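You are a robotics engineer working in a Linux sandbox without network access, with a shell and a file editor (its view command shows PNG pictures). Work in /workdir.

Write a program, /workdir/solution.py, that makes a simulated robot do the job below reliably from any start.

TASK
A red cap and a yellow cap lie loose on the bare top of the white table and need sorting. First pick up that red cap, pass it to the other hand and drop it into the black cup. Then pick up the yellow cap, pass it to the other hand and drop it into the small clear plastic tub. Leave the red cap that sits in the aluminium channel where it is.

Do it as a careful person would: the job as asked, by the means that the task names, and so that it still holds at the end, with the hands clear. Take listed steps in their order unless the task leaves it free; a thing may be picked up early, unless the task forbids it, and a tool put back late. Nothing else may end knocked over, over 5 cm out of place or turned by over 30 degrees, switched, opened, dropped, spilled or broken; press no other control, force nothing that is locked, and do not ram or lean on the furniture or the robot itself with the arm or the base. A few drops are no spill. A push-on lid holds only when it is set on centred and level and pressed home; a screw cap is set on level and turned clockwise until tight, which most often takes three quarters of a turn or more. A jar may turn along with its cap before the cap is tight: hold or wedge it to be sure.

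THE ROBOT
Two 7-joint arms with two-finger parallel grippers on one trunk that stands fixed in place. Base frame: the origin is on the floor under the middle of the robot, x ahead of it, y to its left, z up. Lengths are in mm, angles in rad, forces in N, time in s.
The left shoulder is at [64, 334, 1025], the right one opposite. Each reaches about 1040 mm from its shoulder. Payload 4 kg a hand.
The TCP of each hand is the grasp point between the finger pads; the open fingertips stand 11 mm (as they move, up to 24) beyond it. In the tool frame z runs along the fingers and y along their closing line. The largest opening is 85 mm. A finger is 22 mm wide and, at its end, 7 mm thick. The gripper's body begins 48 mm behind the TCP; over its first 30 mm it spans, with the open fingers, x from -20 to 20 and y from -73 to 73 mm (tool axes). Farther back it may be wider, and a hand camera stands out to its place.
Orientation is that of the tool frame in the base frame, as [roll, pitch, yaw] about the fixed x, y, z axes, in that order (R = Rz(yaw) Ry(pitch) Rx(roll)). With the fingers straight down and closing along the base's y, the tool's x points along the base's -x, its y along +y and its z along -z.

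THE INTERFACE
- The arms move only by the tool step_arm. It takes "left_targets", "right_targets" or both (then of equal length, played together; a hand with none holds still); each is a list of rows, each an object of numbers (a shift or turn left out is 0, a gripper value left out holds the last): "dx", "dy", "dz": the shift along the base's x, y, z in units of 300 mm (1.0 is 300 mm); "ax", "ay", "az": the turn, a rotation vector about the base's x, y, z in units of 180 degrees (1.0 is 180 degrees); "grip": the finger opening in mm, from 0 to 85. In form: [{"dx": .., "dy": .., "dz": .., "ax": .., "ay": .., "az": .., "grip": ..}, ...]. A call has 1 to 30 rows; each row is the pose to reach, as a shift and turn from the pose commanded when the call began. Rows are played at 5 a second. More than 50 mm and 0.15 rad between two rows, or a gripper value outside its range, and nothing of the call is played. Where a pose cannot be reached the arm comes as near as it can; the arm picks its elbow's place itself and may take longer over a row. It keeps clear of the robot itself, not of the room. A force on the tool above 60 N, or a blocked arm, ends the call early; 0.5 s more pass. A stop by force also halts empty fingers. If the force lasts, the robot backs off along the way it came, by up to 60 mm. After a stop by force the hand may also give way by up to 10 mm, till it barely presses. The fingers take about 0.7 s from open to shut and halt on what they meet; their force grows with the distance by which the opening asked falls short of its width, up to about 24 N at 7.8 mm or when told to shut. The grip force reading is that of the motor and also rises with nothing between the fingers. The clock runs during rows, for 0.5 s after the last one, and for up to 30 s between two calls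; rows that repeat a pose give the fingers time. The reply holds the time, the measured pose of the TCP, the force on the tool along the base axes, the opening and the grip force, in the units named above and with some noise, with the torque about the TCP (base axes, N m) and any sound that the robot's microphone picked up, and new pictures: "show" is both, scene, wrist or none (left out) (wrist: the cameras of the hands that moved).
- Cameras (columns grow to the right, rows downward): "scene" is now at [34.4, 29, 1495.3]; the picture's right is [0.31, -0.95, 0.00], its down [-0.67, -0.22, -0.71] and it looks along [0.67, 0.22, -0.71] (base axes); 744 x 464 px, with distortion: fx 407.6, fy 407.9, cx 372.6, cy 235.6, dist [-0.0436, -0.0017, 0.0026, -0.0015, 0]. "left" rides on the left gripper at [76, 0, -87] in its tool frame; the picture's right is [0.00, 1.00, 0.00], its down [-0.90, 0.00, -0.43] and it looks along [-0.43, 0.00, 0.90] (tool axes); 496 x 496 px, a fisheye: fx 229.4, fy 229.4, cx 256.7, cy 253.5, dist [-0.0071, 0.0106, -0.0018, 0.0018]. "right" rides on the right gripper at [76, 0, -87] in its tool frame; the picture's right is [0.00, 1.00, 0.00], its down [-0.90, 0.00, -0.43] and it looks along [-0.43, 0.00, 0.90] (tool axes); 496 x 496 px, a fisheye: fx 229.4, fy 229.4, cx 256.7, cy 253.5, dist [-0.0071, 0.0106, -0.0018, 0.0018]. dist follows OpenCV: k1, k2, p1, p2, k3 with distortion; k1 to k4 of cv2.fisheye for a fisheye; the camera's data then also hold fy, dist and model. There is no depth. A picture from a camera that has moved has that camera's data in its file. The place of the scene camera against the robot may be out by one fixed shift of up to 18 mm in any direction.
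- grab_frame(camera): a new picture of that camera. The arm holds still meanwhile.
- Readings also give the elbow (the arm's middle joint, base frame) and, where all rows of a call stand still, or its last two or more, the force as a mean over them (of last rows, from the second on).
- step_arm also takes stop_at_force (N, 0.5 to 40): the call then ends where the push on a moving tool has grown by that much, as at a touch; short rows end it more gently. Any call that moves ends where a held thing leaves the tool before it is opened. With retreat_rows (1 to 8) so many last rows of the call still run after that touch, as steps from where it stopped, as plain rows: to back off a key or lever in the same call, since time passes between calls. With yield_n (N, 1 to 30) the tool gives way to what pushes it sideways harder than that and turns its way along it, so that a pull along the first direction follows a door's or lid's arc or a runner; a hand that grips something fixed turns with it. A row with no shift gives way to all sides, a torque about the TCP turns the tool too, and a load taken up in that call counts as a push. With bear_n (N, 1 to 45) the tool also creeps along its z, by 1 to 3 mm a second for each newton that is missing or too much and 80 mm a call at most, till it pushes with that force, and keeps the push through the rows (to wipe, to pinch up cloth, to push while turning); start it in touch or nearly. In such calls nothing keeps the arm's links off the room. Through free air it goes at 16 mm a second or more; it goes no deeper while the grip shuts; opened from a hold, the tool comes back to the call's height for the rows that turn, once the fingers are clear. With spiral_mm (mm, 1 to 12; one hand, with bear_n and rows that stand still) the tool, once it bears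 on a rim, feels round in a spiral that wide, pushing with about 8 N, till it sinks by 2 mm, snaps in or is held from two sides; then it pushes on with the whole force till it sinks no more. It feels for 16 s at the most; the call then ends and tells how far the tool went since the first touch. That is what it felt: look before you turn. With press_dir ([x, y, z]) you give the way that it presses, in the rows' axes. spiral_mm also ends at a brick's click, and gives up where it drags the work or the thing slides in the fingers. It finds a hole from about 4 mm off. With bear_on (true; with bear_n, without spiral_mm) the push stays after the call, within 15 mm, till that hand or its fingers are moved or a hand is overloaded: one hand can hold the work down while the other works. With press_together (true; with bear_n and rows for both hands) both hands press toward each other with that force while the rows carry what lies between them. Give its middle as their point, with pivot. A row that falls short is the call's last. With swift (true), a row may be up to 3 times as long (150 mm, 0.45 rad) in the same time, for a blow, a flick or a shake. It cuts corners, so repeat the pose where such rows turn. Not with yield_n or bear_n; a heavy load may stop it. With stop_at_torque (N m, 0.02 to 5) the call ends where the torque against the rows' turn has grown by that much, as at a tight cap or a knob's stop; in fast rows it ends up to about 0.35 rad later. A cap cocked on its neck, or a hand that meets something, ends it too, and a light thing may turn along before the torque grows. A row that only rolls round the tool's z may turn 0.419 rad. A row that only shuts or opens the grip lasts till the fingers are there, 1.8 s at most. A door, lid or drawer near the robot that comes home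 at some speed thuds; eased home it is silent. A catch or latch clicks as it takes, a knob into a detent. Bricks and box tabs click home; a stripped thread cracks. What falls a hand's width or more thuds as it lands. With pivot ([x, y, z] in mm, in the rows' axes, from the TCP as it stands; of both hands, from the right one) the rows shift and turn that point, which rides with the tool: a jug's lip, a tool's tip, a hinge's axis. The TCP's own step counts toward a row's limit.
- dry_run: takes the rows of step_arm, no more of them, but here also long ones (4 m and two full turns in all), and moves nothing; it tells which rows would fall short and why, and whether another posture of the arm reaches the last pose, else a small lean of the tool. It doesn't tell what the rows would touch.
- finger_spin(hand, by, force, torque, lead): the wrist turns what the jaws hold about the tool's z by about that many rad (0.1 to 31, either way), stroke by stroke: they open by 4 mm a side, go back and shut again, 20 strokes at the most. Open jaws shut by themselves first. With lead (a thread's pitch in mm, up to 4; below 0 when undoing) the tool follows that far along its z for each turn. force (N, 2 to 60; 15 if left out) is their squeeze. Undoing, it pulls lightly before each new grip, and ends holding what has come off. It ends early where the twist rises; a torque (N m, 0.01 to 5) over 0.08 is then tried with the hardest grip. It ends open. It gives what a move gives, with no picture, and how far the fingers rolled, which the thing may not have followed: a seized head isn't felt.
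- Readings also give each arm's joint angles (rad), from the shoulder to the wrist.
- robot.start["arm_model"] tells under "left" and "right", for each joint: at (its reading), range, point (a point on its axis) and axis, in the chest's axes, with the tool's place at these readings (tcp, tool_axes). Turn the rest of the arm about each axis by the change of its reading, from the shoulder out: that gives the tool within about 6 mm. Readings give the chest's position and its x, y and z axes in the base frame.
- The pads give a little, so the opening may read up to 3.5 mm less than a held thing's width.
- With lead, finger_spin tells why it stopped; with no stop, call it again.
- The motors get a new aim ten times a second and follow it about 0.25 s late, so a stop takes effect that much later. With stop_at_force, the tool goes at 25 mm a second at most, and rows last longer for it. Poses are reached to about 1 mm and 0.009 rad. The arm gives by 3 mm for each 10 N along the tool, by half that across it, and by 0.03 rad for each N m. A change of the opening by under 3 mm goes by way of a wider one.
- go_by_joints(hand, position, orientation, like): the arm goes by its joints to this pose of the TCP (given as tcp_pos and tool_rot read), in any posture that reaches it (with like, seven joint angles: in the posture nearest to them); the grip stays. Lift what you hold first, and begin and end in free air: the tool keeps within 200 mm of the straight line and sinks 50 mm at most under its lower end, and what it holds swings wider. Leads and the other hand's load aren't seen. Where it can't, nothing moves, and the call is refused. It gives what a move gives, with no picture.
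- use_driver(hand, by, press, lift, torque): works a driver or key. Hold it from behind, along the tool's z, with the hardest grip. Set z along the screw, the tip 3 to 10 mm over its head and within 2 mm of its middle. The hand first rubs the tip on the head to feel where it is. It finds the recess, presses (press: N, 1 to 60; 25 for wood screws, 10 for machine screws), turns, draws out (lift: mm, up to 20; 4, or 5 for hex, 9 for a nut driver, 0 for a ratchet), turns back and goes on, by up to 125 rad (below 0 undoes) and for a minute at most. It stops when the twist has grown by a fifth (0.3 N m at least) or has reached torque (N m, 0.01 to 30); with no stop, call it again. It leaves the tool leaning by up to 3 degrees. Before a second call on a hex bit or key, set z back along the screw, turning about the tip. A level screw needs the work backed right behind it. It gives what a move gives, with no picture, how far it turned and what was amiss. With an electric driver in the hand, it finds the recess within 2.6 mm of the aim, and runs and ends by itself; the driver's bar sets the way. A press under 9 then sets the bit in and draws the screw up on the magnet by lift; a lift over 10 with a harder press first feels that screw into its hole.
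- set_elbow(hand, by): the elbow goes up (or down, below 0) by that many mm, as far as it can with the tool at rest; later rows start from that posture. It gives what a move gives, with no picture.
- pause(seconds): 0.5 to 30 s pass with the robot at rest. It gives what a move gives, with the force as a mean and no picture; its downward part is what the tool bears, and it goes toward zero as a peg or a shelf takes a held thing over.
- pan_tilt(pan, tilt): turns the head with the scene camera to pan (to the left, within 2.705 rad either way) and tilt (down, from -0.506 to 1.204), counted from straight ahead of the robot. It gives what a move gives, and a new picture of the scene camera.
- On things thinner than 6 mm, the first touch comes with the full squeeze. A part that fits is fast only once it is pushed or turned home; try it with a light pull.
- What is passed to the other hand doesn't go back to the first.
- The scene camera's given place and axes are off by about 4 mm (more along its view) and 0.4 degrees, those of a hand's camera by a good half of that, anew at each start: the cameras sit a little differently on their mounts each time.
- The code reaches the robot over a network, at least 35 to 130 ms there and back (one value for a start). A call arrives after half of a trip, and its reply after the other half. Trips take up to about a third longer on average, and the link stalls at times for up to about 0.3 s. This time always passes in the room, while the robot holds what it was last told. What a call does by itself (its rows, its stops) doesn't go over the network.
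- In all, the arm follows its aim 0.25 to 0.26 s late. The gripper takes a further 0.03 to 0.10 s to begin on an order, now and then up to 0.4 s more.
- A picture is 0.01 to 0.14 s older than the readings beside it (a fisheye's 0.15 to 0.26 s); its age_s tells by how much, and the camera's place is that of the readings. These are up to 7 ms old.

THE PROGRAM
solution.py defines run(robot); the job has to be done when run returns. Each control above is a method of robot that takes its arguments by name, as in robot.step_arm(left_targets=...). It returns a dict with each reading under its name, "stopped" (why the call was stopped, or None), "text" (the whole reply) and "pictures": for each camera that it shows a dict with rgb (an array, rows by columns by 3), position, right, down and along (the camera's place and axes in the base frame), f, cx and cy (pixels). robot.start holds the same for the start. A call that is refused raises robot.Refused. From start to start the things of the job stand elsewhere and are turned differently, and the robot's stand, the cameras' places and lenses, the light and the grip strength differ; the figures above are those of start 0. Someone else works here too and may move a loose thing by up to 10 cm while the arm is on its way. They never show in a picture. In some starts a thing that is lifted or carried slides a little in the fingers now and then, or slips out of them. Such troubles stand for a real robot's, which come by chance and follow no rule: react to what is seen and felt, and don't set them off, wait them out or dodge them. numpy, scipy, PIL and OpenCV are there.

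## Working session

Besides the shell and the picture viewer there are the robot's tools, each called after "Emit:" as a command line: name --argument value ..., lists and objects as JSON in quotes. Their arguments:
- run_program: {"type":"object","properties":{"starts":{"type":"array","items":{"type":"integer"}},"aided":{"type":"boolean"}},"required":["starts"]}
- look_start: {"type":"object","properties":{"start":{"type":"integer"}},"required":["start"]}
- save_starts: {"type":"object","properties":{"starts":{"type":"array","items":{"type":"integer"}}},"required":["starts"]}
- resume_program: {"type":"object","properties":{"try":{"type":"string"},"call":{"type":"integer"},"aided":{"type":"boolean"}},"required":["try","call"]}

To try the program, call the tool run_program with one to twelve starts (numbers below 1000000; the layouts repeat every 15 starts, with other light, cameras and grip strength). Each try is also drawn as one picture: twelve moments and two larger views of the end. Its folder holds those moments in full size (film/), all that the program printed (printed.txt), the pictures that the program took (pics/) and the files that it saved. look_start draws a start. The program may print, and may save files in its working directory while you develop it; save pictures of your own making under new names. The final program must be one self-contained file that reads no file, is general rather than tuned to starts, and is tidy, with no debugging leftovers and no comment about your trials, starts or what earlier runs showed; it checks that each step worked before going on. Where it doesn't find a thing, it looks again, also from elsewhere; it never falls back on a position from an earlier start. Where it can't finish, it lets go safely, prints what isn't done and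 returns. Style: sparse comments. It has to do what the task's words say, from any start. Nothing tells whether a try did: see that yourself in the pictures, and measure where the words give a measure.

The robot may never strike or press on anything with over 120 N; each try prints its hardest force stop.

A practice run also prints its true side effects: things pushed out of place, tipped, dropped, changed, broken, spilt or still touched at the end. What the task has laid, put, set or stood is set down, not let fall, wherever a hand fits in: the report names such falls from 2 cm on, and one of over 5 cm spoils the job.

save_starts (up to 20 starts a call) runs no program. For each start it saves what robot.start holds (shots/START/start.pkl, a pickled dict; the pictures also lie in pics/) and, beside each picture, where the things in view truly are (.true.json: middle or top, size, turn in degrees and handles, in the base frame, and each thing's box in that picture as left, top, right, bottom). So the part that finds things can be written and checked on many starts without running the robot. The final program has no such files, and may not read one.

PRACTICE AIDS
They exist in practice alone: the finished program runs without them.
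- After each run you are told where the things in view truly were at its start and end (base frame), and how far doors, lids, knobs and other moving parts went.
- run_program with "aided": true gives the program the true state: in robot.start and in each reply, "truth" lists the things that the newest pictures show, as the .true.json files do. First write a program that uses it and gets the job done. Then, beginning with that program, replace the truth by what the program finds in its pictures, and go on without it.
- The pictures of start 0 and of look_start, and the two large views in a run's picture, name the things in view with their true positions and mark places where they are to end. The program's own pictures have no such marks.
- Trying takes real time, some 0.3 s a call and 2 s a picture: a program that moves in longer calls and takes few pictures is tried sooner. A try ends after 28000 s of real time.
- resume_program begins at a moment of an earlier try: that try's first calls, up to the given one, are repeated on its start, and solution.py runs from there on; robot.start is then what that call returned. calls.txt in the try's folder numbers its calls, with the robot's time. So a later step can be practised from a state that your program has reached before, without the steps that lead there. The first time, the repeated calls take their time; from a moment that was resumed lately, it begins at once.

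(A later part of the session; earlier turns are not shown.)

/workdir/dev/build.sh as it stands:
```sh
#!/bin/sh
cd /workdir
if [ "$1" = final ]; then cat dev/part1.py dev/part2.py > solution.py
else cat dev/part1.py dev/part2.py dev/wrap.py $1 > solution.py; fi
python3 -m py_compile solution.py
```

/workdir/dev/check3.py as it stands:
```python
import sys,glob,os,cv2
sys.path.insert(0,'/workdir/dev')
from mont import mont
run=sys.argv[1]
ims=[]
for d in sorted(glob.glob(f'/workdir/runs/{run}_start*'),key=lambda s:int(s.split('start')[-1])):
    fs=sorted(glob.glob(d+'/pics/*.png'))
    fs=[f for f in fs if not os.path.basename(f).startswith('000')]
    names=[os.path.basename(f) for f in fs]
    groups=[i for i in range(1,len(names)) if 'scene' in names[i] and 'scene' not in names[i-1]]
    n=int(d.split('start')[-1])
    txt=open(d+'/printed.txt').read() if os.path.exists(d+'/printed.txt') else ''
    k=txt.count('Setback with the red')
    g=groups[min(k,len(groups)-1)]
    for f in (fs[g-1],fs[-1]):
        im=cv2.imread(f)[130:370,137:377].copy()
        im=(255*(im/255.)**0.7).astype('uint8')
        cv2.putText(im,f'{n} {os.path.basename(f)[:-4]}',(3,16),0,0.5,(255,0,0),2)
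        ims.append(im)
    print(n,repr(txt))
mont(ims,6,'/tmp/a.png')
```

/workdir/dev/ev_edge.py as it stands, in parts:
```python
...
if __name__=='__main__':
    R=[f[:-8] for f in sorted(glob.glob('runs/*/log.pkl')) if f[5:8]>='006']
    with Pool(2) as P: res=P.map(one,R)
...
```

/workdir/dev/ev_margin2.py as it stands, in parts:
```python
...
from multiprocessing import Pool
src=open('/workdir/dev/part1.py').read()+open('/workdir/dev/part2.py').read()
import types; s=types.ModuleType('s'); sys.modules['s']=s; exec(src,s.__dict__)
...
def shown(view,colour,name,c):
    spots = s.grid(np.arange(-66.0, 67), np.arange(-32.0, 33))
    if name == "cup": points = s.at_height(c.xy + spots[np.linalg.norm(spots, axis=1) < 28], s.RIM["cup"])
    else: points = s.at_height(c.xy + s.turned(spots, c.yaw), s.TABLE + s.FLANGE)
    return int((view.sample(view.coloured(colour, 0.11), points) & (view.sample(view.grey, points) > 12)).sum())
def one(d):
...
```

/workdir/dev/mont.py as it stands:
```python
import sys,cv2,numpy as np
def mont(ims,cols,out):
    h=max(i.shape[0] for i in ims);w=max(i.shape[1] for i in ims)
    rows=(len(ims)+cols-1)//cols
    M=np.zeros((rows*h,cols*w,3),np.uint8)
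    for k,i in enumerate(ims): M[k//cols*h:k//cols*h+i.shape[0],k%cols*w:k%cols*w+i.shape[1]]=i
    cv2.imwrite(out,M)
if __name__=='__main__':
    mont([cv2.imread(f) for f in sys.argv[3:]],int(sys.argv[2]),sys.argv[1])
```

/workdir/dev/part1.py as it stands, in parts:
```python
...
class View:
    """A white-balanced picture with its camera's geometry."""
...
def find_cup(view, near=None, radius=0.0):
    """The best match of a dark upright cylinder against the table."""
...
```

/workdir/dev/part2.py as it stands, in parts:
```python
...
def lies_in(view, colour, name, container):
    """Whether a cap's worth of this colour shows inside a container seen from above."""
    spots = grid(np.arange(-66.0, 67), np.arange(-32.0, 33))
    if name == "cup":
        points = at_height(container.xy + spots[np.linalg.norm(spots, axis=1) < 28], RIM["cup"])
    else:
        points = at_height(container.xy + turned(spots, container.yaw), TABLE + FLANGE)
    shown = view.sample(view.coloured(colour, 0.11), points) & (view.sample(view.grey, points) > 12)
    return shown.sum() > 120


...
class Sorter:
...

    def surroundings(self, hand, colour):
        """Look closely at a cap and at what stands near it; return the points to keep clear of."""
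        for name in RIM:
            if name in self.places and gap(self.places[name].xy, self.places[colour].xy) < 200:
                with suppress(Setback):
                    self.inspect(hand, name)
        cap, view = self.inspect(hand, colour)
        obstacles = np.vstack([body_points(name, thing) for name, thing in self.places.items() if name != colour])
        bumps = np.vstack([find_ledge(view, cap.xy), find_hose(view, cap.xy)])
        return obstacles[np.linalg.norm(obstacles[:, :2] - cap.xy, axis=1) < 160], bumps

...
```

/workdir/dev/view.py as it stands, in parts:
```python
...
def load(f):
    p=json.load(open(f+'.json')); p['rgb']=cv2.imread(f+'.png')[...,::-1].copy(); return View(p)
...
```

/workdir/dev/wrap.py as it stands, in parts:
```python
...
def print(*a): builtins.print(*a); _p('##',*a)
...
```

View /tmp/a.png

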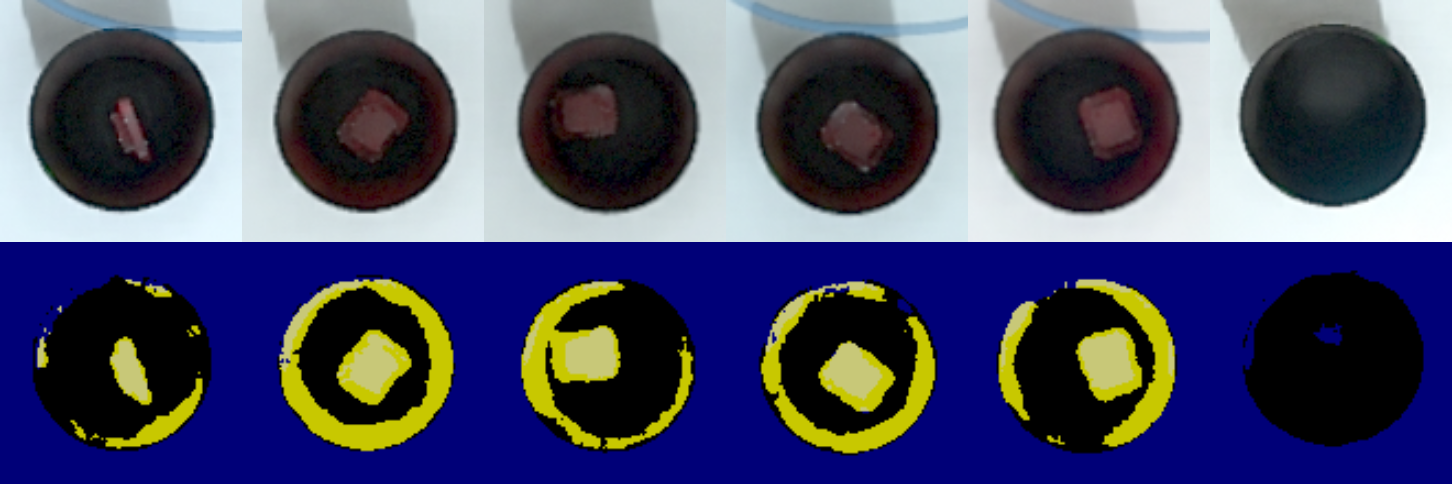

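```bash
cd /workdir; python3 - <<'E'
for p in ('dev/part1.py','dev/part2.py','dev/ev_margin2.py'):
    t=open(p).read()
    t=t.replace('np.arange(-66.0, 67), np.arange(-32.0, 33)','np.arange(-62.0, 63), np.arange(-29.0, 30)').replace('points) > 12)','points) > 8)').replace('shown.sum() > 120','shown.sum() > 70')
    t=t.replace("Whether a cap's worth of this colour shows inside","Whether a patch of this colour shows inside")
    open(p,'w').write(t)
E
python3 dev/ev_margin2.py 019 020 021 022 023 | grep -o "^ *[0-9]* L\|cup.*" | paste -sd' ' | sed 's/ L cup/:/g' | fold -w 200
cat > /tmp/t.py <<'E'
import json,sys,cv2,numpy as np,glob,os,types,pickle,re
src=open('/workdir/dev/part1.py').read()+open('/workdir/dev/part2.py').read()
s=types.ModuleType('s'); sys.modules['s']=s; exec(src.replace('return shown.sum() > 70','return int(shown.sum())'),s.__dict__)
out=[]
for d in sorted(glob.glob('/workdir/runs/0[012]*')):
    if not os.path.exists(d+'/log.pkl') or d.split('/')[-1]<'009': continue
    try: P=pickle.load(open(d+'/log.pkl','rb'))
    except Exception: continue
    for q in P:
        if q['cam']=='scene' or not('surroundings' in q['tag'] or 'arrived' in q['tag']): continue
        p=dict(q['pic']); p['rgb']=cv2.imdecode(p['png'],1); v=s.View(p)
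        C=s.find_cup(v,v.position[:2],70)
        if C.score>0.9: out.append((s.lies_in(v,'red','cup',C),'S' if 'surr' in q['tag'] else 'A'))
print(sorted(out))
E
python3 /tmp/t.py
```

```text
 30: 0->519 tub 0->940  45: 14->509 tub 0->928  60: 0->490 tub 0->922  31: 0->611 tub 0->922  46: 0->731 tub 0->801  61: 0->574 tub 0->905  76: 0->670 tub 0->846  32: 0->487 tub 80->954  47: 0->474 tu
b 0->943  62: 0->505 tub 0->888  33: 65->514 tub 0->832  48: 0->485 tub 0->896  63: 0->581 tub 0->889  34: 0->388 tub 0->911  49: 0->538 tub 0->799  64: 0->658 tub 0->889  79: 0->787 tub 0->839  35: 0
->452 tub 0->906  50: 15->377 tub 0->893  65: 0->370 tub 0->921  80: 0->648 tub 0->880  36: 0->518 tub 0->925  51: 0->643 tub 0->895  66: 0->480 tub 0->853  37: 0->429 tub 0->865  52: 0->501 tub 0->91
0  67: 0->492 tub 0->831  23: 0->476 tub 0->914  38: 0->467 tub 0->846  53: 0->623 tub 0->875  68: 0->473 tub 0->863  24: 0->446 tub 0->892  39: 368->469 tub 0->906  54: 0->399 tub 0->946  69 L  39: 0
->483 tub 0->916  84: 0->459 tub 0->898  99: 0->427 tub 0->894  69: 0->184 tub 0->901  25: 0->512 tub 0->931  40: 0->921 tub 0->916  55 L  70: 0->485 tub 0->907  26: 0->338 tub 0->889  41: 0->366 tub 
0->912  56: 0->392 tub 0->916  86: 0->432 tub 0->847  27: 0->547 tub 0->913  42: 0->467 tub 0->920  57: 0->618 tub 0->938  28: 0->509 tub 0->950  43: 0->499 tub 0->941  58: 0->560 tub 0->747  29: 524-
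>470 tub 0->906  44: 0->755 tub 0->893  59 L  59: 0->461 tub 0->874  89: 0->508 tub 0->901  74: 0->444 tub 0->835  29: 0->499 tub 0->909
[(0, 'A'), (0, 'A'), (0, 'S'), (0, 'S'), (0, 'S'), (0, 'S'), (0, 'S'), (0, 'S'), (0, 'S'), (0, 'S'), (0, 'S'), (0, 'S'), (0, 'S'), (1, 'S'), (184, 'A'), (338, 'A'), (365, 'A'), (388, 'A'), (427, 'A'), (432, 'A'), (444, 'A'), (446, 'A'), (451, 'A'), (452, 'A'), (459, 'A'), (461, 'A'), (470, 'A'), (470, 'A'), (476, 'A'), (483, 'A'), (487, 'A'), (499, 'A'), (508, 'A'), (508, 'A'), (509, 'A'), (512, 'A'), (514, 'A'), (519, 'A'), (547, 'A'), (558, 'A'), (568, 'A'), (611, 'A'), (635, 'A'), (648, 'A'), (670, 'A'), (694, 'A'), (787, 'A')]
```

```bash
cd /workdir; dev/build.sh final; diff dev/final_v1.bak solution.py; awk 'length>120' solution.py; tail -5 solution.py
```

```text
30a31
> SLANT = 1.7  # a cap is placed only within this many camera heights of the spot under the camera
184a186,187
>             if np.linalg.norm(slant) > SLANT:
>                 continue
204c207
<     for cap in distinct(shapes, 27):
---
>     for cap in distinct(shapes, 30):
309c312,313
< FINDERS = {"cup": (find_cup, 0.8), "tub": (find_tub, 0.55)}
---
> # Each container's finder, with the least score that counts from the head's camera and from a hand's.
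> FINDERS = {"cup": (find_cup, 0.8, 0.8), "tub": (find_tub, 0.55, 0.48)}
314,315c318,319
<     """Whether a cap's worth of this colour shows inside a container seen from above."""
<     spots = grid(np.arange(-66.0, 67), np.arange(-32.0, 33))
---
>     """Whether a patch of this colour shows inside a container seen from above."""
>     spots = grid(np.arange(-62.0, 63), np.arange(-29.0, 30))
320,321c324,325
<     shown = view.sample(view.coloured(colour, 0.11), points) & (view.sample(view.grey, points) > 12)
<     return shown.sum() > 120
---
>     shown = view.sample(view.coloured(colour, 0.11), points) & (view.sample(view.grey, points) > 8)
>     return shown.sum() > 70
566a571
>         self.glances = [(0.0, 0.8), (0.45, 0.9), (-0.45, 0.9)]
571,572c576,578
<             finder, least = FINDERS[name]
<             found = [thing for thing in [finder(view, near, 130)] if thing.score > least]
---
>             finder, from_head, from_hand = FINDERS[name]
>             thing = finder(view, near, 130)
>             found = [thing] if thing.score > (from_hand if view.fisheye else from_head) else []
596c602
<         for pan, tilt in ((0.0, 0.8), (0.45, 0.9), (-0.45, 0.9)):
---
>         for pan, tilt in self.glances:
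615c621,622
<     def view_from_above(self, hand, xy, height, yaw=None):
---
>     def view_from_above(self, hand, xy, height, yaw=None, back=0):
>         xy = xy - back * unit(bearing(hand, xy))
620,621c627,630
<         """Centre a hand's camera over a thing; return the thing and the picture."""
<         for height in (125, 135, 220, 135):
---
>         """Bring a hand's camera over a thing; return the thing and the picture."""
>         for height, back in ((125, 0), (135, 30), (220, 45), (135, 0)):
>             if name == "cup" and hand == self.arms.holder:
>                 back += 35  # lest the held cap hide the near rim
624c633
<                                         aim.yaw + 90 if name == "tub" else None)
---
>                                         aim.yaw + 90 if name == "tub" else None, back)
627a637
>         self.glances.append(self.glances.pop(0))  # the head will begin its next search in another direction
        for step in (sorter.recover, sorter.lay_down, sorter.recover):
            with suppress(Setback):
                step()
    for colour, name in todo:
        print(f"Not done: the {TITLE[colour]} has not been passed over and dropped into the {TITLE[name]}.")
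```

Emit:
run_program --starts '[100,101,102,103,104,105,106,107,108,109,110,111]'

```text
start 100: the program ran to its end; ended at 153 s after 79 calls; force stops 0; side effects: none; picture: runs/024_start100/film.png
truly, at the start (base frame, mm): red plastic cap middle [742.0, 135.0, 855.0], turned 168.0 degrees; sorting cup middle [763.0, -306.0, 882.0], turned -46.0 degrees; yellow plastic cap middle [591.0, 265.0, 855.0], turned -46.0 degrees; spare parts box middle [553.0, -234.0, 880.0], turned 110.0 degrees
truly, at the end (base frame, mm): red plastic cap middle [764.0, -293.0, 859.0], turned 84.0 degrees; sorting cup middle [763.0, -306.0, 882.0], turned -46.0 degrees; yellow plastic cap middle [555.0, -234.0, 859.0], turned 19.0 degrees; spare parts box middle [553.0, -234.0, 880.0], turned 110.0 degrees
truly, parts that move: pen release button slides from 0 (shut) to 2 (open) mm: -0 at the start, -0 to -0 on the way, -0 at the end; top left table drawer slides from 0 (shut) to 380 (open) mm: 0 at the start, 0 to 0 on the way, 0 at the end; vacuum regulator knob turns from -60 (shut) to 60 (open) degrees: -0 at the start, -0 to -0 on the way, -0 at the end; top right table drawer slides from 0 (shut) to 380 (open) mm: 0 at the start, 0 to 0 on the way, 0 at the end

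start 101: the program ran to its end; ended at 155 s after 78 calls; force stops 0; side effects: none; picture: runs/024_start101/film.png
truly, at the start (base frame, mm): red plastic cap middle [604.0, 271.0, 855.0], turned -122.0 degrees; sorting cup middle [820.0, -198.0, 882.0], turned -44.0 degrees; yellow plastic cap middle [720.0, 305.0, 855.0], turned 57.0 degrees; spare parts box middle [604.0, 6.0, 880.0], turned -112.0 degrees
truly, at the end (base frame, mm): sorting cup middle [820.0, -198.0, 882.0], turned -44.0 degrees; yellow plastic cap middle [609.0, 6.0, 859.0], turned 162.0 degrees; spare parts box middle [604.0, 6.0, 880.0], turned -112.0 degrees
truly, parts that move: top left table drawer slides from 0 (shut) to 380 (open) mm: 0 at the start, 0 to 0 on the way, 0 at the end; vacuum regulator knob turns from -60 (shut) to 60 (open) degrees: -0 at the start, -0 to -0 on the way, -0 at the end; top right table drawer slides from 0 (shut) to 380 (open) mm: 0 at the start, 0 to 0 on the way, 0 at the end; pen release button slides from 0 (shut) to 2 (open) mm: -0 at the start, -0 to -0 on the way, -0 at the end

start 102: the program ran to its end; ended at 166 s after 85 calls; force stops 0; side effects: none; picture: runs/024_start102/film.png
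truly, at the start (base frame, mm): red plastic cap middle [581.0, 121.0, 855.0], turned 158.0 degrees; sorting cup middle [817.0, -278.0, 882.0], turned 137.0 degrees; yellow plastic cap middle [606.0, 238.0, 855.0], turned 163.0 degrees; spare parts box middle [582.0, -6.0, 880.0], turned -40.0 degrees
truly, at the end (base frame, mm): sorting cup middle [817.0, -278.0, 882.0], turned 137.0 degrees; yellow plastic cap middle [585.0, -1.0, 859.0], turned -127.0 degrees; spare parts box middle [582.0, -6.0, 880.0], turned -40.0 degrees; sensor cable middle [670.0, -643.0, 838.0]
truly, parts that move: vacuum regulator knob turns from -60 (shut) to 60 (open) degrees: -0 at the start, -0 to -0 on the way, -0 at the end; top right table drawer slides from 0 (shut) to 380 (open) mm: 0 at the start, 0 to 0 on the way, 0 at the end; top left table drawer slides from 0 (shut) to 380 (open) mm: 0 at the start, 0 to 0 on the way, 0 at the end

start 103: the program ran to its end; ended at 191 s after 102 calls; force stops 0; side effects: none; picture: runs/024_start103/film.png
truly, at the start (base frame, mm): red plastic cap middle [530.0, 325.0, 855.0], turned 112.0 degrees; sorting cup middle [737.0, -253.0, 882.0], turned -135.0 degrees; yellow plastic cap middle [496.0, 5.0, 858.0], turned -142.0 degrees; spare parts box middle [585.0, -137.0, 880.0], turned -4.0 degrees
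truly, at the end (base frame, mm): red plastic cap middle [736.0, -250.0, 859.0], turned 179.0 degrees; sorting cup middle [737.0, -253.0, 882.0], turned -135.0 degrees; yellow plastic cap middle [577.0, -154.0, 866.0], turned 173.0 degrees; spare parts box middle [585.0, -137.0, 880.0], turned -4.0 degrees
truly, parts that move: top left table drawer slides from 0 (shut) to 380 (open) mm: 0 at the start, 0 to 0 on the way, 0 at the end; vacuum regulator knob turns from -60 (shut) to 60 (open) degrees: -0 at the start, -0 to -0 on the way, -0 at the end; top right table drawer slides from 0 (shut) to 380 (open) mm: 0 at the start, 0 to 0 on the way, 0 at the end; pen release button slides from 0 (shut) to 2 (open) mm: -0 at the start, -0 to -0 on the way, -0 at the end
Setback with the yellow cap: the cap slipped out of the fingers.

start 104: the program ran to its end; ended at 159 s after 85 calls; force stops 0; side effects: none; picture: runs/024_start104/film.png
truly, at the start (base frame, mm): red plastic cap middle [645.0, 261.0, 855.0], turned 55.0 degrees; sorting cup middle [851.0, -224.0, 882.0], turned -57.0 degrees; yellow plastic cap middle [614.0, -36.0, 855.0], turned -114.0 degrees; spare parts box middle [671.0, -225.0, 880.0], turned -66.0 degrees
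truly, at the end (base frame, mm): sorting cup middle [851.0, -224.0, 882.0], turned -57.0 degrees; yellow plastic cap middle [679.0, -242.0, 859.0], turned 4.0 degrees; spare parts box middle [671.0, -225.0, 880.0], turned -66.0 degrees
truly, parts that move: top left table drawer slides from 0 (shut) to 380 (open) mm: 0 at the start, 0 to 0 on the way, 0 at the end; top right table drawer slides from 0 (shut) to 380 (open) mm: 0 at the start, 0 to 0 on the way, 0 at the end; vacuum regulator knob turns from -60 (shut) to 60 (open) degrees: -0 at the start, -0 to -0 on the way, -0 at the end

start 105: the program ran to its end; ended at 154 s after 83 calls; force stops 0; side effects: none; picture: runs/024_start105/film.png
truly, at the start (base frame, mm): red plastic cap middle [661.0, 419.0, 855.0], turned -152.0 degrees; sorting cup middle [765.0, -143.0, 882.0], turned -29.0 degrees; yellow plastic cap middle [515.0, 161.0, 855.0], turned -170.0 degrees; spare parts box middle [612.0, -3.0, 880.0], turned -19.0 degrees
truly, at the end (base frame, mm): sorting cup middle [765.0, -143.0, 882.0], turned -29.0 degrees; yellow plastic cap middle [613.0, -1.0, 859.0], turned 158.0 degrees; spare parts box middle [612.0, -3.0, 880.0], turned -19.0 degrees; sensor cable middle [670.0, -592.0, 838.0]
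truly, parts that move: top left table drawer slides from 0 (shut) to 380 (open) mm: 0 at the start, 0 to 0 on the way, 0 at the end; pen release button slides from 0 (shut) to 2 (open) mm: -0 at the start, -0 to -0 on the way, -0 at the end; vacuum regulator knob turns from -60 (shut) to 60 (open) degrees: -0 at the start, -0 to -0 on the way, -0 at the end; top right table drawer slides from 0 (shut) to 380 (open) mm: 0 at the start, 0 to 0 on the way, 0 at the end

start 106: the program ran to its end; ended at 150 s after 78 calls; force stops 0; side effects: none; picture: runs/024_start106/film.png
truly, at the start (base frame, mm): red plastic cap middle [759.0, 205.0, 855.0], turned -2.0 degrees; sorting cup middle [873.0, -267.0, 882.0], turned 131.0 degrees; yellow plastic cap middle [653.0, 310.0, 855.0], turned -95.0 degrees; spare parts box middle [641.0, -92.0, 880.0], turned -35.0 degrees
truly, at the end (base frame, mm): sorting cup middle [873.0, -267.0, 882.0], turned 131.0 degrees; yellow plastic cap middle [642.0, -92.0, 859.0], turned 51.0 degrees; spare parts box middle [641.0, -92.0, 880.0], turned -35.0 degrees
truly, parts that move: pen release button slides from 0 (shut) to 2 (open) mm: -0 at the start, -0 to -0 on the way, -0 at the end; top left table drawer slides from 0 (shut) to 380 (open) mm: 0 at the start, 0 to 0 on the way, 0 at the end; top right table drawer slides from 0 (shut) to 380 (open) mm: 0 at the start, 0 to 0 on the way, 0 at the end; vacuum regulator knob turns from -60 (shut) to 60 (open) degrees: -0 at the start, -0 to -0 on the way, -0 at the end

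start 107: the program ran to its end; ended at 222 s after 116 calls; force stops 0; side effects: none; picture: runs/024_start107/film.png
truly, at the start (base frame, mm): red plastic cap middle [613.0, 85.0, 855.0], turned 159.0 degrees; sorting cup middle [767.0, -219.0, 882.0], turned -147.0 degrees; yellow plastic cap middle [521.0, 80.0, 855.0], turned -167.0 degrees; spare parts box middle [590.0, -194.0, 880.0], turned -68.0 degrees
truly, at the end (base frame, mm): sorting cup middle [767.0, -219.0, 882.0], turned -147.0 degrees; yellow plastic cap middle [590.0, -193.0, 859.0], turned -160.0 degrees; spare parts box middle [590.0, -194.0, 880.0], turned -69.0 degrees; sensor cable middle [670.0, -642.0, 838.0]
truly, parts that move: vacuum regulator knob turns from -60 (shut) to 60 (open) degrees: -0 at the start, -0 to -0 on the way, -0 at the end; top right table drawer slides from 0 (shut) to 380 (open) mm: 0 at the start, 0 to 0 on the way, 0 at the end
Setback with the red cap: the cap slipped out of the fingers.
Setback with the yellow cap: the cap slipped out of the fingers.

start 108: the program ran to its end; ended at 202 s after 100 calls; force stops 0; side effects: none; picture: runs/024_start108/film.png
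truly, at the start (base frame, mm): red plastic cap middle [646.0, 375.0, 855.0], turned 114.0 degrees; sorting cup middle [757.0, -281.0, 882.0], turned 74.0 degrees; yellow plastic cap middle [661.0, 119.0, 855.0], turned -8.0 degrees; spare parts box middle [548.0, 93.0, 880.0], turned 101.0 degrees; clear tape strip middle [757.0, 62.0, 850.0], turned -90.0 degrees
truly, at the end (base frame, mm): red plastic cap middle [760.0, -277.0, 859.0], turned 164.0 degrees; sorting cup middle [757.0, -281.0, 882.0], turned 74.0 degrees; yellow plastic cap middle [551.0, 89.0, 859.0], turned -170.0 degrees; spare parts box middle [548.0, 93.0, 880.0], turned 101.0 degrees; sensor cable middle [670.0, -643.0, 838.0]
truly, parts that move: top left table drawer slides from 0 (shut) to 380 (open) mm: 0 at the start, 0 to 0 on the way, 0 at the end; pen release button slides from 0 (shut) to 2 (open) mm: -0 at the start, -0 to -0 on the way, -0 at the end; vacuum regulator knob turns from -60 (shut) to 60 (open) degrees: -0 at the start, -0 to -0 on the way, -0 at the end; top right table drawer slides from 0 (shut) to 380 (open) mm: 0 at the start, 0 to 0 on the way, 0 at the end
Setback with the red cap: the cap slipped out of the fingers.

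start 109: the program ran to its end; ended at 175 s after 88 calls; force stops 0; side effects: none; picture: runs/024_start109/film.png
truly, at the start (base frame, mm): red plastic cap middle [633.0, 302.0, 855.0], turned -159.0 degrees; sorting cup middle [862.0, -202.0, 882.0], turned -23.0 degrees; yellow plastic cap middle [752.0, 191.0, 855.0], turned 13.0 degrees; spare parts box middle [680.0, 26.0, 880.0], turned -141.0 degrees
truly, at the end (base frame, mm): sorting cup middle [862.0, -202.0, 882.0], turned -23.0 degrees; yellow plastic cap middle [693.0, 33.0, 859.0], turned 131.0 degrees; spare parts box middle [680.0, 26.0, 880.0], turned -141.0 degrees
truly, parts that move: top left table drawer slides from 0 (shut) to 380 (open) mm: 0 at the start, 0 to 0 on the way, 0 at the end; pen release button slides from 0 (shut) to 2 (open) mm: -0 at the start, -0 to -0 on the way, -0 at the end; vacuum regulator knob turns from -60 (shut) to 60 (open) degrees: -0 at the start, -0 to -0 on the way, -0 at the end; top right table drawer slides from 0 (shut) to 380 (open) mm: 0 at the start, 0 to 0 on the way, 0 at the end

start 110: the program ran to its end; ended at 208 s after 105 calls; force stops 0; side effects: none; picture: runs/024_start110/film.png
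truly, at the start (base frame, mm): red plastic cap middle [665.0, 297.0, 855.0], turned 175.0 degrees; sorting cup middle [799.0, -264.0, 882.0], turned 95.0 degrees; yellow plastic cap middle [604.0, 123.0, 855.0], turned -69.0 degrees; spare parts box middle [611.0, -69.0, 880.0], turned -122.0 degrees
truly, at the end (base frame, mm): sorting cup middle [799.0, -264.0, 882.0], turned 95.0 degrees; yellow plastic cap middle [634.0, -52.0, 859.0], turned -38.0 degrees; spare parts box middle [611.0, -69.0, 880.0], turned -122.0 degrees
truly, parts that move: top left table drawer slides from 0 (shut) to 380 (open) mm: 0 at the start, 0 to 0 on the way, 0 at the end; vacuum regulator knob turns from -60 (shut) to 60 (open) degrees: -0 at the start, -0 to -0 on the way, -0 at the end; top right table drawer slides from 0 (shut) to 380 (open) mm: 0 at the start, 0 to 0 on the way, 0 at the end
Setback with the red cap: the cap slipped out of the fingers.

start 111: the program ran to its end; ended at 157 s after 79 calls; force stops 0; side effects: none; picture: runs/024_start111/film.png
truly, at the start (base frame, mm): red plastic cap middle [552.0, 411.0, 855.0], turned 34.0 degrees; sorting cup middle [762.0, -261.0, 882.0], turned 156.0 degrees; yellow plastic cap middle [689.0, 126.0, 855.0], turned 80.0 degrees; spare parts box middle [603.0, 128.0, 880.0], turned 90.0 degrees; clear tape strip middle [757.0, 62.0, 850.0], turned -90.0 degrees
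truly, at the end (base frame, mm): red plastic cap middle [769.0, -251.0, 859.0], turned -148.0 degrees; sorting cup middle [762.0, -261.0, 882.0], turned 156.0 degrees; yellow plastic cap middle [618.0, 142.0, 859.0], turned -178.0 degrees; spare parts box middle [603.0, 128.0, 880.0], turned 90.0 degrees; sensor cable middle [670.0, -643.0, 838.0]
truly, parts that move: top left table drawer slides from 0 (shut) to 380 (open) mm: 0 at the start, 0 to 0 on the way, 0 at the end; vacuum regulator knob turns from -60 (shut) to 60 (open) degrees: -0 at the start, -0 to -0 on the way, -0 at the end; top right table drawer slides from 0 (shut) to 380 (open) mm: 0 at the start, 0 to 0 on the way, 0 at the end; pen release button slides from 0 (shut) to 2 (open) mm: -0 at the start, -0 to -0 on the way, -0 at the end
```

```bash
cd /workdir; python3 dev/check3.py 024
```

```text
100 ''
101 ''
102 ''
103 'Setback with the yellow cap: the cap slipped out of the fingers.\n'
104 ''
105 ''
106 ''
107 'Setback with the red cap: the cap slipped out of the fingers.\nSetback with the yellow cap: the cap slipped out of the fingers.\n'
108 'Setback with the red cap: the cap slipped out of the fingers.\n'
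109 ''
110 'Setback with the red cap: the cap slipped out of the fingers.\n'
111 ''
```

View /tmp/a.png

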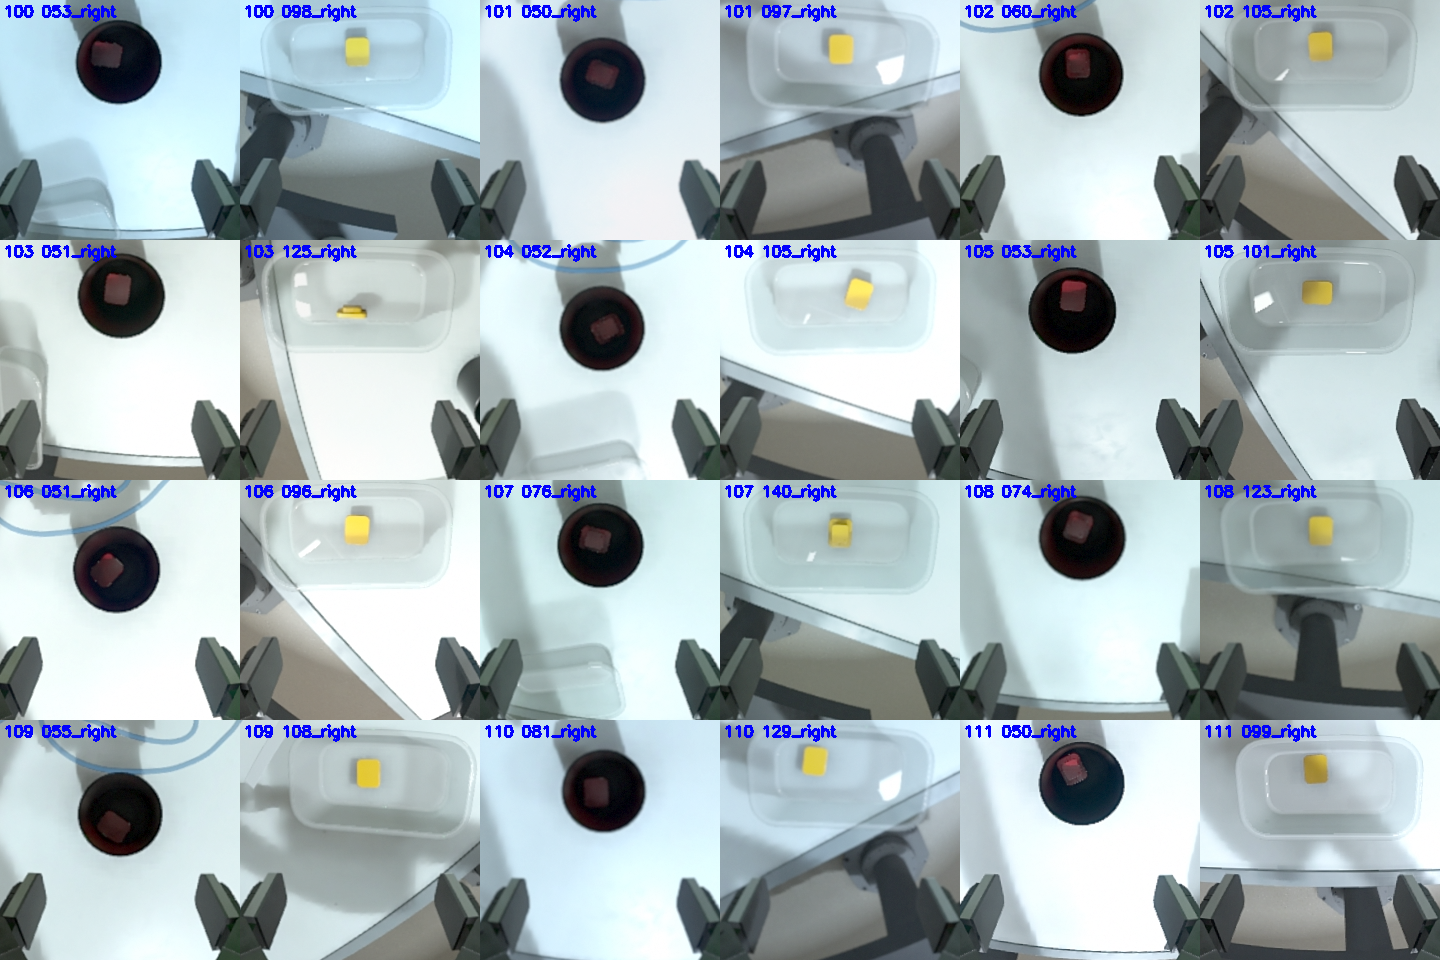

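Emit:
run_program --starts '[112,113,114,115,116,117,118,119,120,121,122,123]'

```text
start 112: the program ran to its end; ended at 263 s after 141 calls; force stops 0; side effects: none; picture: runs/025_start112/film.png
truly, at the start (base frame, mm): red plastic cap middle [707.0, 274.0, 855.0], turned -88.0 degrees; sorting cup middle [742.0, -332.0, 882.0], turned 15.0 degrees; yellow plastic cap middle [519.0, 157.0, 855.0], turned -127.0 degrees; spare parts box middle [625.0, 0.0, 880.0], turned 179.0 degrees
truly, at the end (base frame, mm): red plastic cap middle [736.0, -330.0, 859.0], turned -10.0 degrees; sorting cup middle [742.0, -332.0, 882.0], turned 15.0 degrees; yellow plastic cap middle [624.0, 3.0, 859.0], turned 174.0 degrees; spare parts box middle [625.0, 0.0, 880.0], turned 179.0 degrees
truly, parts that move: top left table drawer slides from 0 (shut) to 380 (open) mm: 0 at the start, 0 to 0 on the way, 0 at the end; pen release button slides from 0 (shut) to 2 (open) mm: -0 at the start, -0 to -0 on the way, -0 at the end; vacuum regulator knob turns from -60 (shut) to 60 (open) degrees: -0 at the start, -0 to -0 on the way, -0 at the end; top right table drawer slides from 0 (shut) to 380 (open) mm: 0 at the start, 0 to 0 on the way, 0 at the end
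Setback with the red cap: the cap slipped out of the fingers.
Setback with the yellow cap: the cap slipped out of the fingers.
Setback with the yellow cap: the cap slipped out of the fingers.

start 113: the program ran to its end; ended at 161 s after 82 calls; force stops 0; side effects: none; picture: runs/025_start113/film.png
truly, at the start (base frame, mm): red plastic cap middle [694.0, 79.0, 855.0], turned -175.0 degrees; sorting cup middle [736.0, -202.0, 882.0], turned -133.0 degrees; yellow plastic cap middle [521.0, -17.0, 855.0], turned -134.0 degrees; spare parts box middle [583.0, 116.0, 880.0], turned 90.0 degrees
truly, at the end (base frame, mm): sorting cup middle [736.0, -202.0, 882.0], turned -133.0 degrees; yellow plastic cap middle [574.0, 111.0, 859.0], turned 162.0 degrees; spare parts box middle [583.0, 116.0, 880.0], turned 90.0 degrees; sensor cable middle [670.0, -642.0, 838.0]
truly, parts that move: pen release button slides from 0 (shut) to 2 (open) mm: -0 at the start, -0 to -0 on the way, -0 at the end; vacuum regulator knob turns from -60 (shut) to 60 (open) degrees: -0 at the start, -0 to -0 on the way, -0 at the end; top right table drawer slides from 0 (shut) to 380 (open) mm: 0 at the start, 0 to 0 on the way, 0 at the end

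start 114: the program ran to its end; ended at 157 s after 82 calls; force stops 0; side effects: none; picture: runs/025_start114/film.png
truly, at the start (base frame, mm): red plastic cap middle [634.0, 399.0, 855.0], turned -29.0 degrees; sorting cup middle [816.0, -186.0, 882.0], turned -63.0 degrees; yellow plastic cap middle [749.0, 232.0, 855.0], turned -130.0 degrees; spare parts box middle [631.0, -122.0, 880.0], turned 30.0 degrees
truly, at the end (base frame, mm): sorting cup middle [816.0, -186.0, 882.0], turned -63.0 degrees; yellow plastic cap middle [621.0, -111.0, 859.0], turned -169.0 degrees; spare parts box middle [631.0, -122.0, 880.0], turned 30.0 degrees; sensor cable middle [670.0, -643.0, 838.0]
truly, parts that move: top left table drawer slides from 0 (shut) to 380 (open) mm: 0 at the start, 0 to 0 on the way, 0 at the end; pen release button slides from 0 (shut) to 2 (open) mm: -0 at the start, -0 to -0 on the way, -0 at the end; vacuum regulator knob turns from -60 (shut) to 60 (open) degrees: -0 at the start, -0 to -0 on the way, -0 at the end; top right table drawer slides from 0 (shut) to 380 (open) mm: 0 at the start, 0 to 0 on the way, 0 at the end

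start 115: the program ran to its end; ended at 148 s after 77 calls; force stops 0; side effects: none; picture: runs/025_start115/film.png
truly, at the start (base frame, mm): red plastic cap middle [742.0, 135.0, 855.0], turned 168.0 degrees; sorting cup middle [763.0, -306.0, 882.0], turned -46.0 degrees; yellow plastic cap middle [591.0, 265.0, 855.0], turned -46.0 degrees; spare parts box middle [553.0, -234.0, 880.0], turned 110.0 degrees
truly, at the end (base frame, mm): red plastic cap middle [775.0, -301.0, 859.0], turned -35.0 degrees; sorting cup middle [763.0, -306.0, 882.0], turned -46.0 degrees; yellow plastic cap middle [554.0, -234.0, 859.0], turned 20.0 degrees; spare parts box middle [553.0, -234.0, 880.0], turned 110.0 degrees
truly, parts that move: pen release button slides from 0 (shut) to 2 (open) mm: -0 at the start, -0 to -0 on the way, -0 at the end; top left table drawer slides from 0 (shut) to 380 (open) mm: 0 at the start, 0 to 0 on the way, 0 at the end; vacuum regulator knob turns from -60 (shut) to 60 (open) degrees: -0 at the start, -0 to -0 on the way, -0 at the end; top right table drawer slides from 0 (shut) to 380 (open) mm: 0 at the start, 0 to 0 on the way, 0 at the end

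start 116: the program ran to its end; ended at 157 s after 82 calls; force stops 0; side effects: none; picture: runs/025_start116/film.png
truly, at the start (base frame, mm): red plastic cap middle [604.0, 271.0, 855.0], turned -122.0 degrees; sorting cup middle [820.0, -198.0, 882.0], turned -44.0 degrees; yellow plastic cap middle [720.0, 305.0, 855.0], turned 57.0 degrees; spare parts box middle [604.0, 6.0, 880.0], turned -112.0 degrees
truly, at the end (base frame, mm): sorting cup middle [820.0, -198.0, 882.0], turned -44.0 degrees; yellow plastic cap middle [611.0, 6.0, 859.0], turned 162.0 degrees; spare parts box middle [604.0, 6.0, 880.0], turned -112.0 degrees
truly, parts that move: top left table drawer slides from 0 (shut) to 380 (open) mm: 0 at the start, 0 to 0 on the way, 0 at the end; vacuum regulator knob turns from -60 (shut) to 60 (open) degrees: -0 at the start, -0 to -0 on the way, -0 at the end; top right table drawer slides from 0 (shut) to 380 (open) mm: 0 at the start, 0 to 0 on the way, 0 at the end; pen release button slides from 0 (shut) to 2 (open) mm: -0 at the start, -0 to -0 on the way, -0 at the end

start 117: the program ran to its end; ended at 164 s after 84 calls; force stops 0; side effects: none; picture: runs/025_start117/film.png
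truly, at the start (base frame, mm): red plastic cap middle [581.0, 121.0, 855.0], turned 158.0 degrees; sorting cup middle [817.0, -278.0, 882.0], turned 137.0 degrees; yellow plastic cap middle [606.0, 238.0, 855.0], turned 163.0 degrees; spare parts box middle [582.0, -6.0, 880.0], turned -40.0 degrees; clear tape strip middle [757.0, 62.0, 850.0], turned -90.0 degrees
truly, at the end (base frame, mm): sorting cup middle [817.0, -278.0, 882.0], turned 137.0 degrees; yellow plastic cap middle [587.0, -7.0, 859.0], turned -130.0 degrees; spare parts box middle [582.0, -6.0, 880.0], turned -40.0 degrees; sensor cable middle [670.0, -643.0, 838.0]
truly, parts that move: vacuum regulator knob turns from -60 (shut) to 60 (open) degrees: -0 at the start, -0 to -0 on the way, -0 at the end; top right table drawer slides from 0 (shut) to 380 (open) mm: 0 at the start, 0 to 0 on the way, 0 at the end; top left table drawer slides from 0 (shut) to 380 (open) mm: 0 at the start, 0 to 0 on the way, 0 at the end

start 118: the program ran to its end; ended at 180 s after 98 calls; force stops 0; side effects: none; picture: runs/025_start118/film.png
truly, at the start (base frame, mm): red plastic cap middle [530.0, 325.0, 855.0], turned 112.0 degrees; sorting cup middle [737.0, -253.0, 882.0], turned -135.0 degrees; yellow plastic cap middle [496.0, 5.0, 858.0], turned -142.0 degrees; spare parts box middle [585.0, -137.0, 880.0], turned -4.0 degrees; clear tape strip middle [757.0, 12.0, 850.0], turned -90.0 degrees
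truly, at the end (base frame, mm): sorting cup middle [737.0, -253.0, 882.0], turned -135.0 degrees; yellow plastic cap middle [605.0, -135.0, 859.0], turned 81.0 degrees; spare parts box middle [585.0, -137.0, 880.0], turned -4.0 degrees
truly, parts that move: top left table drawer slides from 0 (shut) to 380 (open) mm: 0 at the start, 0 to 0 on the way, 0 at the end; vacuum regulator knob turns from -60 (shut) to 60 (open) degrees: -0 at the start, -0 to -0 on the way, -0 at the end; top right table drawer slides from 0 (shut) to 380 (open) mm: 0 at the start, 0 to 0 on the way, 0 at the end
Setback with the red cap: the cap slipped out of the fingers.

start 119: the program ran to its end; ended at 159 s after 82 calls; force stops 0; side effects: none; picture: runs/025_start119/film.png
truly, at the start (base frame, mm): red plastic cap middle [645.0, 261.0, 855.0], turned 55.0 degrees; sorting cup middle [851.0, -224.0, 882.0], turned -57.0 degrees; yellow plastic cap middle [614.0, -36.0, 855.0], turned -114.0 degrees; spare parts box middle [671.0, -225.0, 880.0], turned -66.0 degrees
truly, at the end (base frame, mm): sorting cup middle [852.0, -224.0, 882.0], turned -57.0 degrees; yellow plastic cap middle [672.0, -223.0, 859.0], turned 19.0 degrees; spare parts box middle [671.0, -225.0, 880.0], turned -66.0 degrees
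truly, parts that move: top left table drawer slides from 0 (shut) to 380 (open) mm: 0 at the start, 0 to 0 on the way, 0 at the end; vacuum regulator knob turns from -60 (shut) to 60 (open) degrees: -0 at the start, -0 to -0 on the way, -0 at the end; top right table drawer slides from 0 (shut) to 380 (open) mm: 0 at the start, 0 to 0 on the way, 0 at the end

start 120: the program ran to its end; ended at 199 s after 101 calls; force stops 0; side effects: none; picture: runs/025_start120/film.png
truly, at the start (base frame, mm): red plastic cap middle [661.0, 419.0, 855.0], turned -152.0 degrees; sorting cup middle [765.0, -143.0, 882.0], turned -29.0 degrees; yellow plastic cap middle [515.0, 161.0, 855.0], turned -170.0 degrees; spare parts box middle [612.0, -3.0, 880.0], turned -19.0 degrees
truly, at the end (base frame, mm): sorting cup middle [765.0, -143.0, 882.0], turned -29.0 degrees; yellow plastic cap middle [611.0, 5.0, 859.0], turned 173.0 degrees; spare parts box middle [612.0, -3.0, 880.0], turned -19.0 degrees; sensor cable middle [670.0, -593.0, 838.0]
truly, parts that move: top left table drawer slides from 0 (shut) to 380 (open) mm: 0 at the start, 0 to 0 on the way, 0 at the end; pen release button slides from 0 (shut) to 2 (open) mm: -0 at the start, -0 to -0 on the way, -0 at the end; vacuum regulator knob turns from -60 (shut) to 60 (open) degrees: -0 at the start, -0 to -0 on the way, -0 at the end; top right table drawer slides from 0 (shut) to 380 (open) mm: 0 at the start, 0 to 0 on the way, 0 at the end
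Setback with the red cap: the cap slipped out of the fingers.

start 121: the program ran to its end; ended at 188 s after 101 calls; force stops 0; side effects: none; picture: runs/025_start121/film.png
truly, at the start (base frame, mm): red plastic cap middle [759.0, 205.0, 855.0], turned -2.0 degrees; sorting cup middle [873.0, -267.0, 882.0], turned 131.0 degrees; yellow plastic cap middle [653.0, 310.0, 855.0], turned -95.0 degrees; spare parts box middle [641.0, -92.0, 880.0], turned -35.0 degrees
truly, at the end (base frame, mm): sorting cup middle [874.0, -267.0, 882.0], turned 131.0 degrees; yellow plastic cap middle [643.0, -95.0, 859.0], turned 67.0 degrees; spare parts box middle [641.0, -92.0, 880.0], turned -35.0 degrees
truly, parts that move: pen release button slides from 0 (shut) to 2 (open) mm: -0 at the start, -0 to -0 on the way, -0 at the end; top left table drawer slides from 0 (shut) to 380 (open) mm: 0 at the start, 0 to 0 on the way, 0 at the end; vacuum regulator knob turns from -60 (shut) to 60 (open) degrees: -0 at the start, -0 to -0 on the way, -0 at the end; top right table drawer slides from 0 (shut) to 380 (open) mm: 0 at the start, 0 to 0 on the way, 0 at the end
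Setback with the yellow cap: the cap slipped out of the fingers.

start 122: the program ran to its end; ended at 155 s after 77 calls; force stops 0; side effects: none; picture: runs/025_start122/film.png
truly, at the start (base frame, mm): red plastic cap middle [613.0, 85.0, 855.0], turned 159.0 degrees; sorting cup middle [767.0, -219.0, 882.0], turned -147.0 degrees; yellow plastic cap middle [521.0, 80.0, 855.0], turned -167.0 degrees; spare parts box middle [590.0, -194.0, 880.0], turned -69.0 degrees; clear tape strip middle [757.0, 62.0, 850.0], turned -90.0 degrees
truly, at the end (base frame, mm): sorting cup middle [767.0, -219.0, 882.0], turned -147.0 degrees; yellow plastic cap middle [584.0, -171.0, 859.0], turned 114.0 degrees; spare parts box middle [590.0, -194.0, 880.0], turned -69.0 degrees; sensor cable middle [670.0, -643.0, 838.0]
truly, parts that move: vacuum regulator knob turns from -60 (shut) to 60 (open) degrees: -0 at the start, -0 to -0 on the way, -0 at the end; top right table drawer slides from 0 (shut) to 380 (open) mm: 0 at the start, 0 to 0 on the way, 0 at the end

start 123: the program ran to its end; ended at 188 s after 102 calls; force stops 0; side effects: none; picture: runs/025_start123/film.png
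truly, at the start (base frame, mm): red plastic cap middle [646.0, 375.0, 855.0], turned 114.0 degrees; sorting cup middle [757.0, -281.0, 882.0], turned 74.0 degrees; yellow plastic cap middle [661.0, 119.0, 855.0], turned -8.0 degrees; spare parts box middle [548.0, 93.0, 880.0], turned 101.0 degrees
truly, at the end (base frame, mm): sorting cup middle [757.0, -281.0, 882.0], turned 74.0 degrees; yellow plastic cap middle [530.0, 98.0, 859.0], turned -93.0 degrees; spare parts box middle [548.0, 93.0, 880.0], turned 101.0 degrees; sensor cable middle [670.0, -643.0, 838.0]
truly, parts that move: top left table drawer slides from 0 (shut) to 380 (open) mm: 0 at the start, 0 to 0 on the way, 0 at the end; vacuum regulator knob turns from -60 (shut) to 60 (open) degrees: -0 at the start, -0 to -0 on the way, -0 at the end; top right table drawer slides from 0 (shut) to 380 (open) mm: 0 at the start, 0 to 0 on the way, 0 at the end
Setback with the yellow cap: the cap slipped out of the fingers.
```

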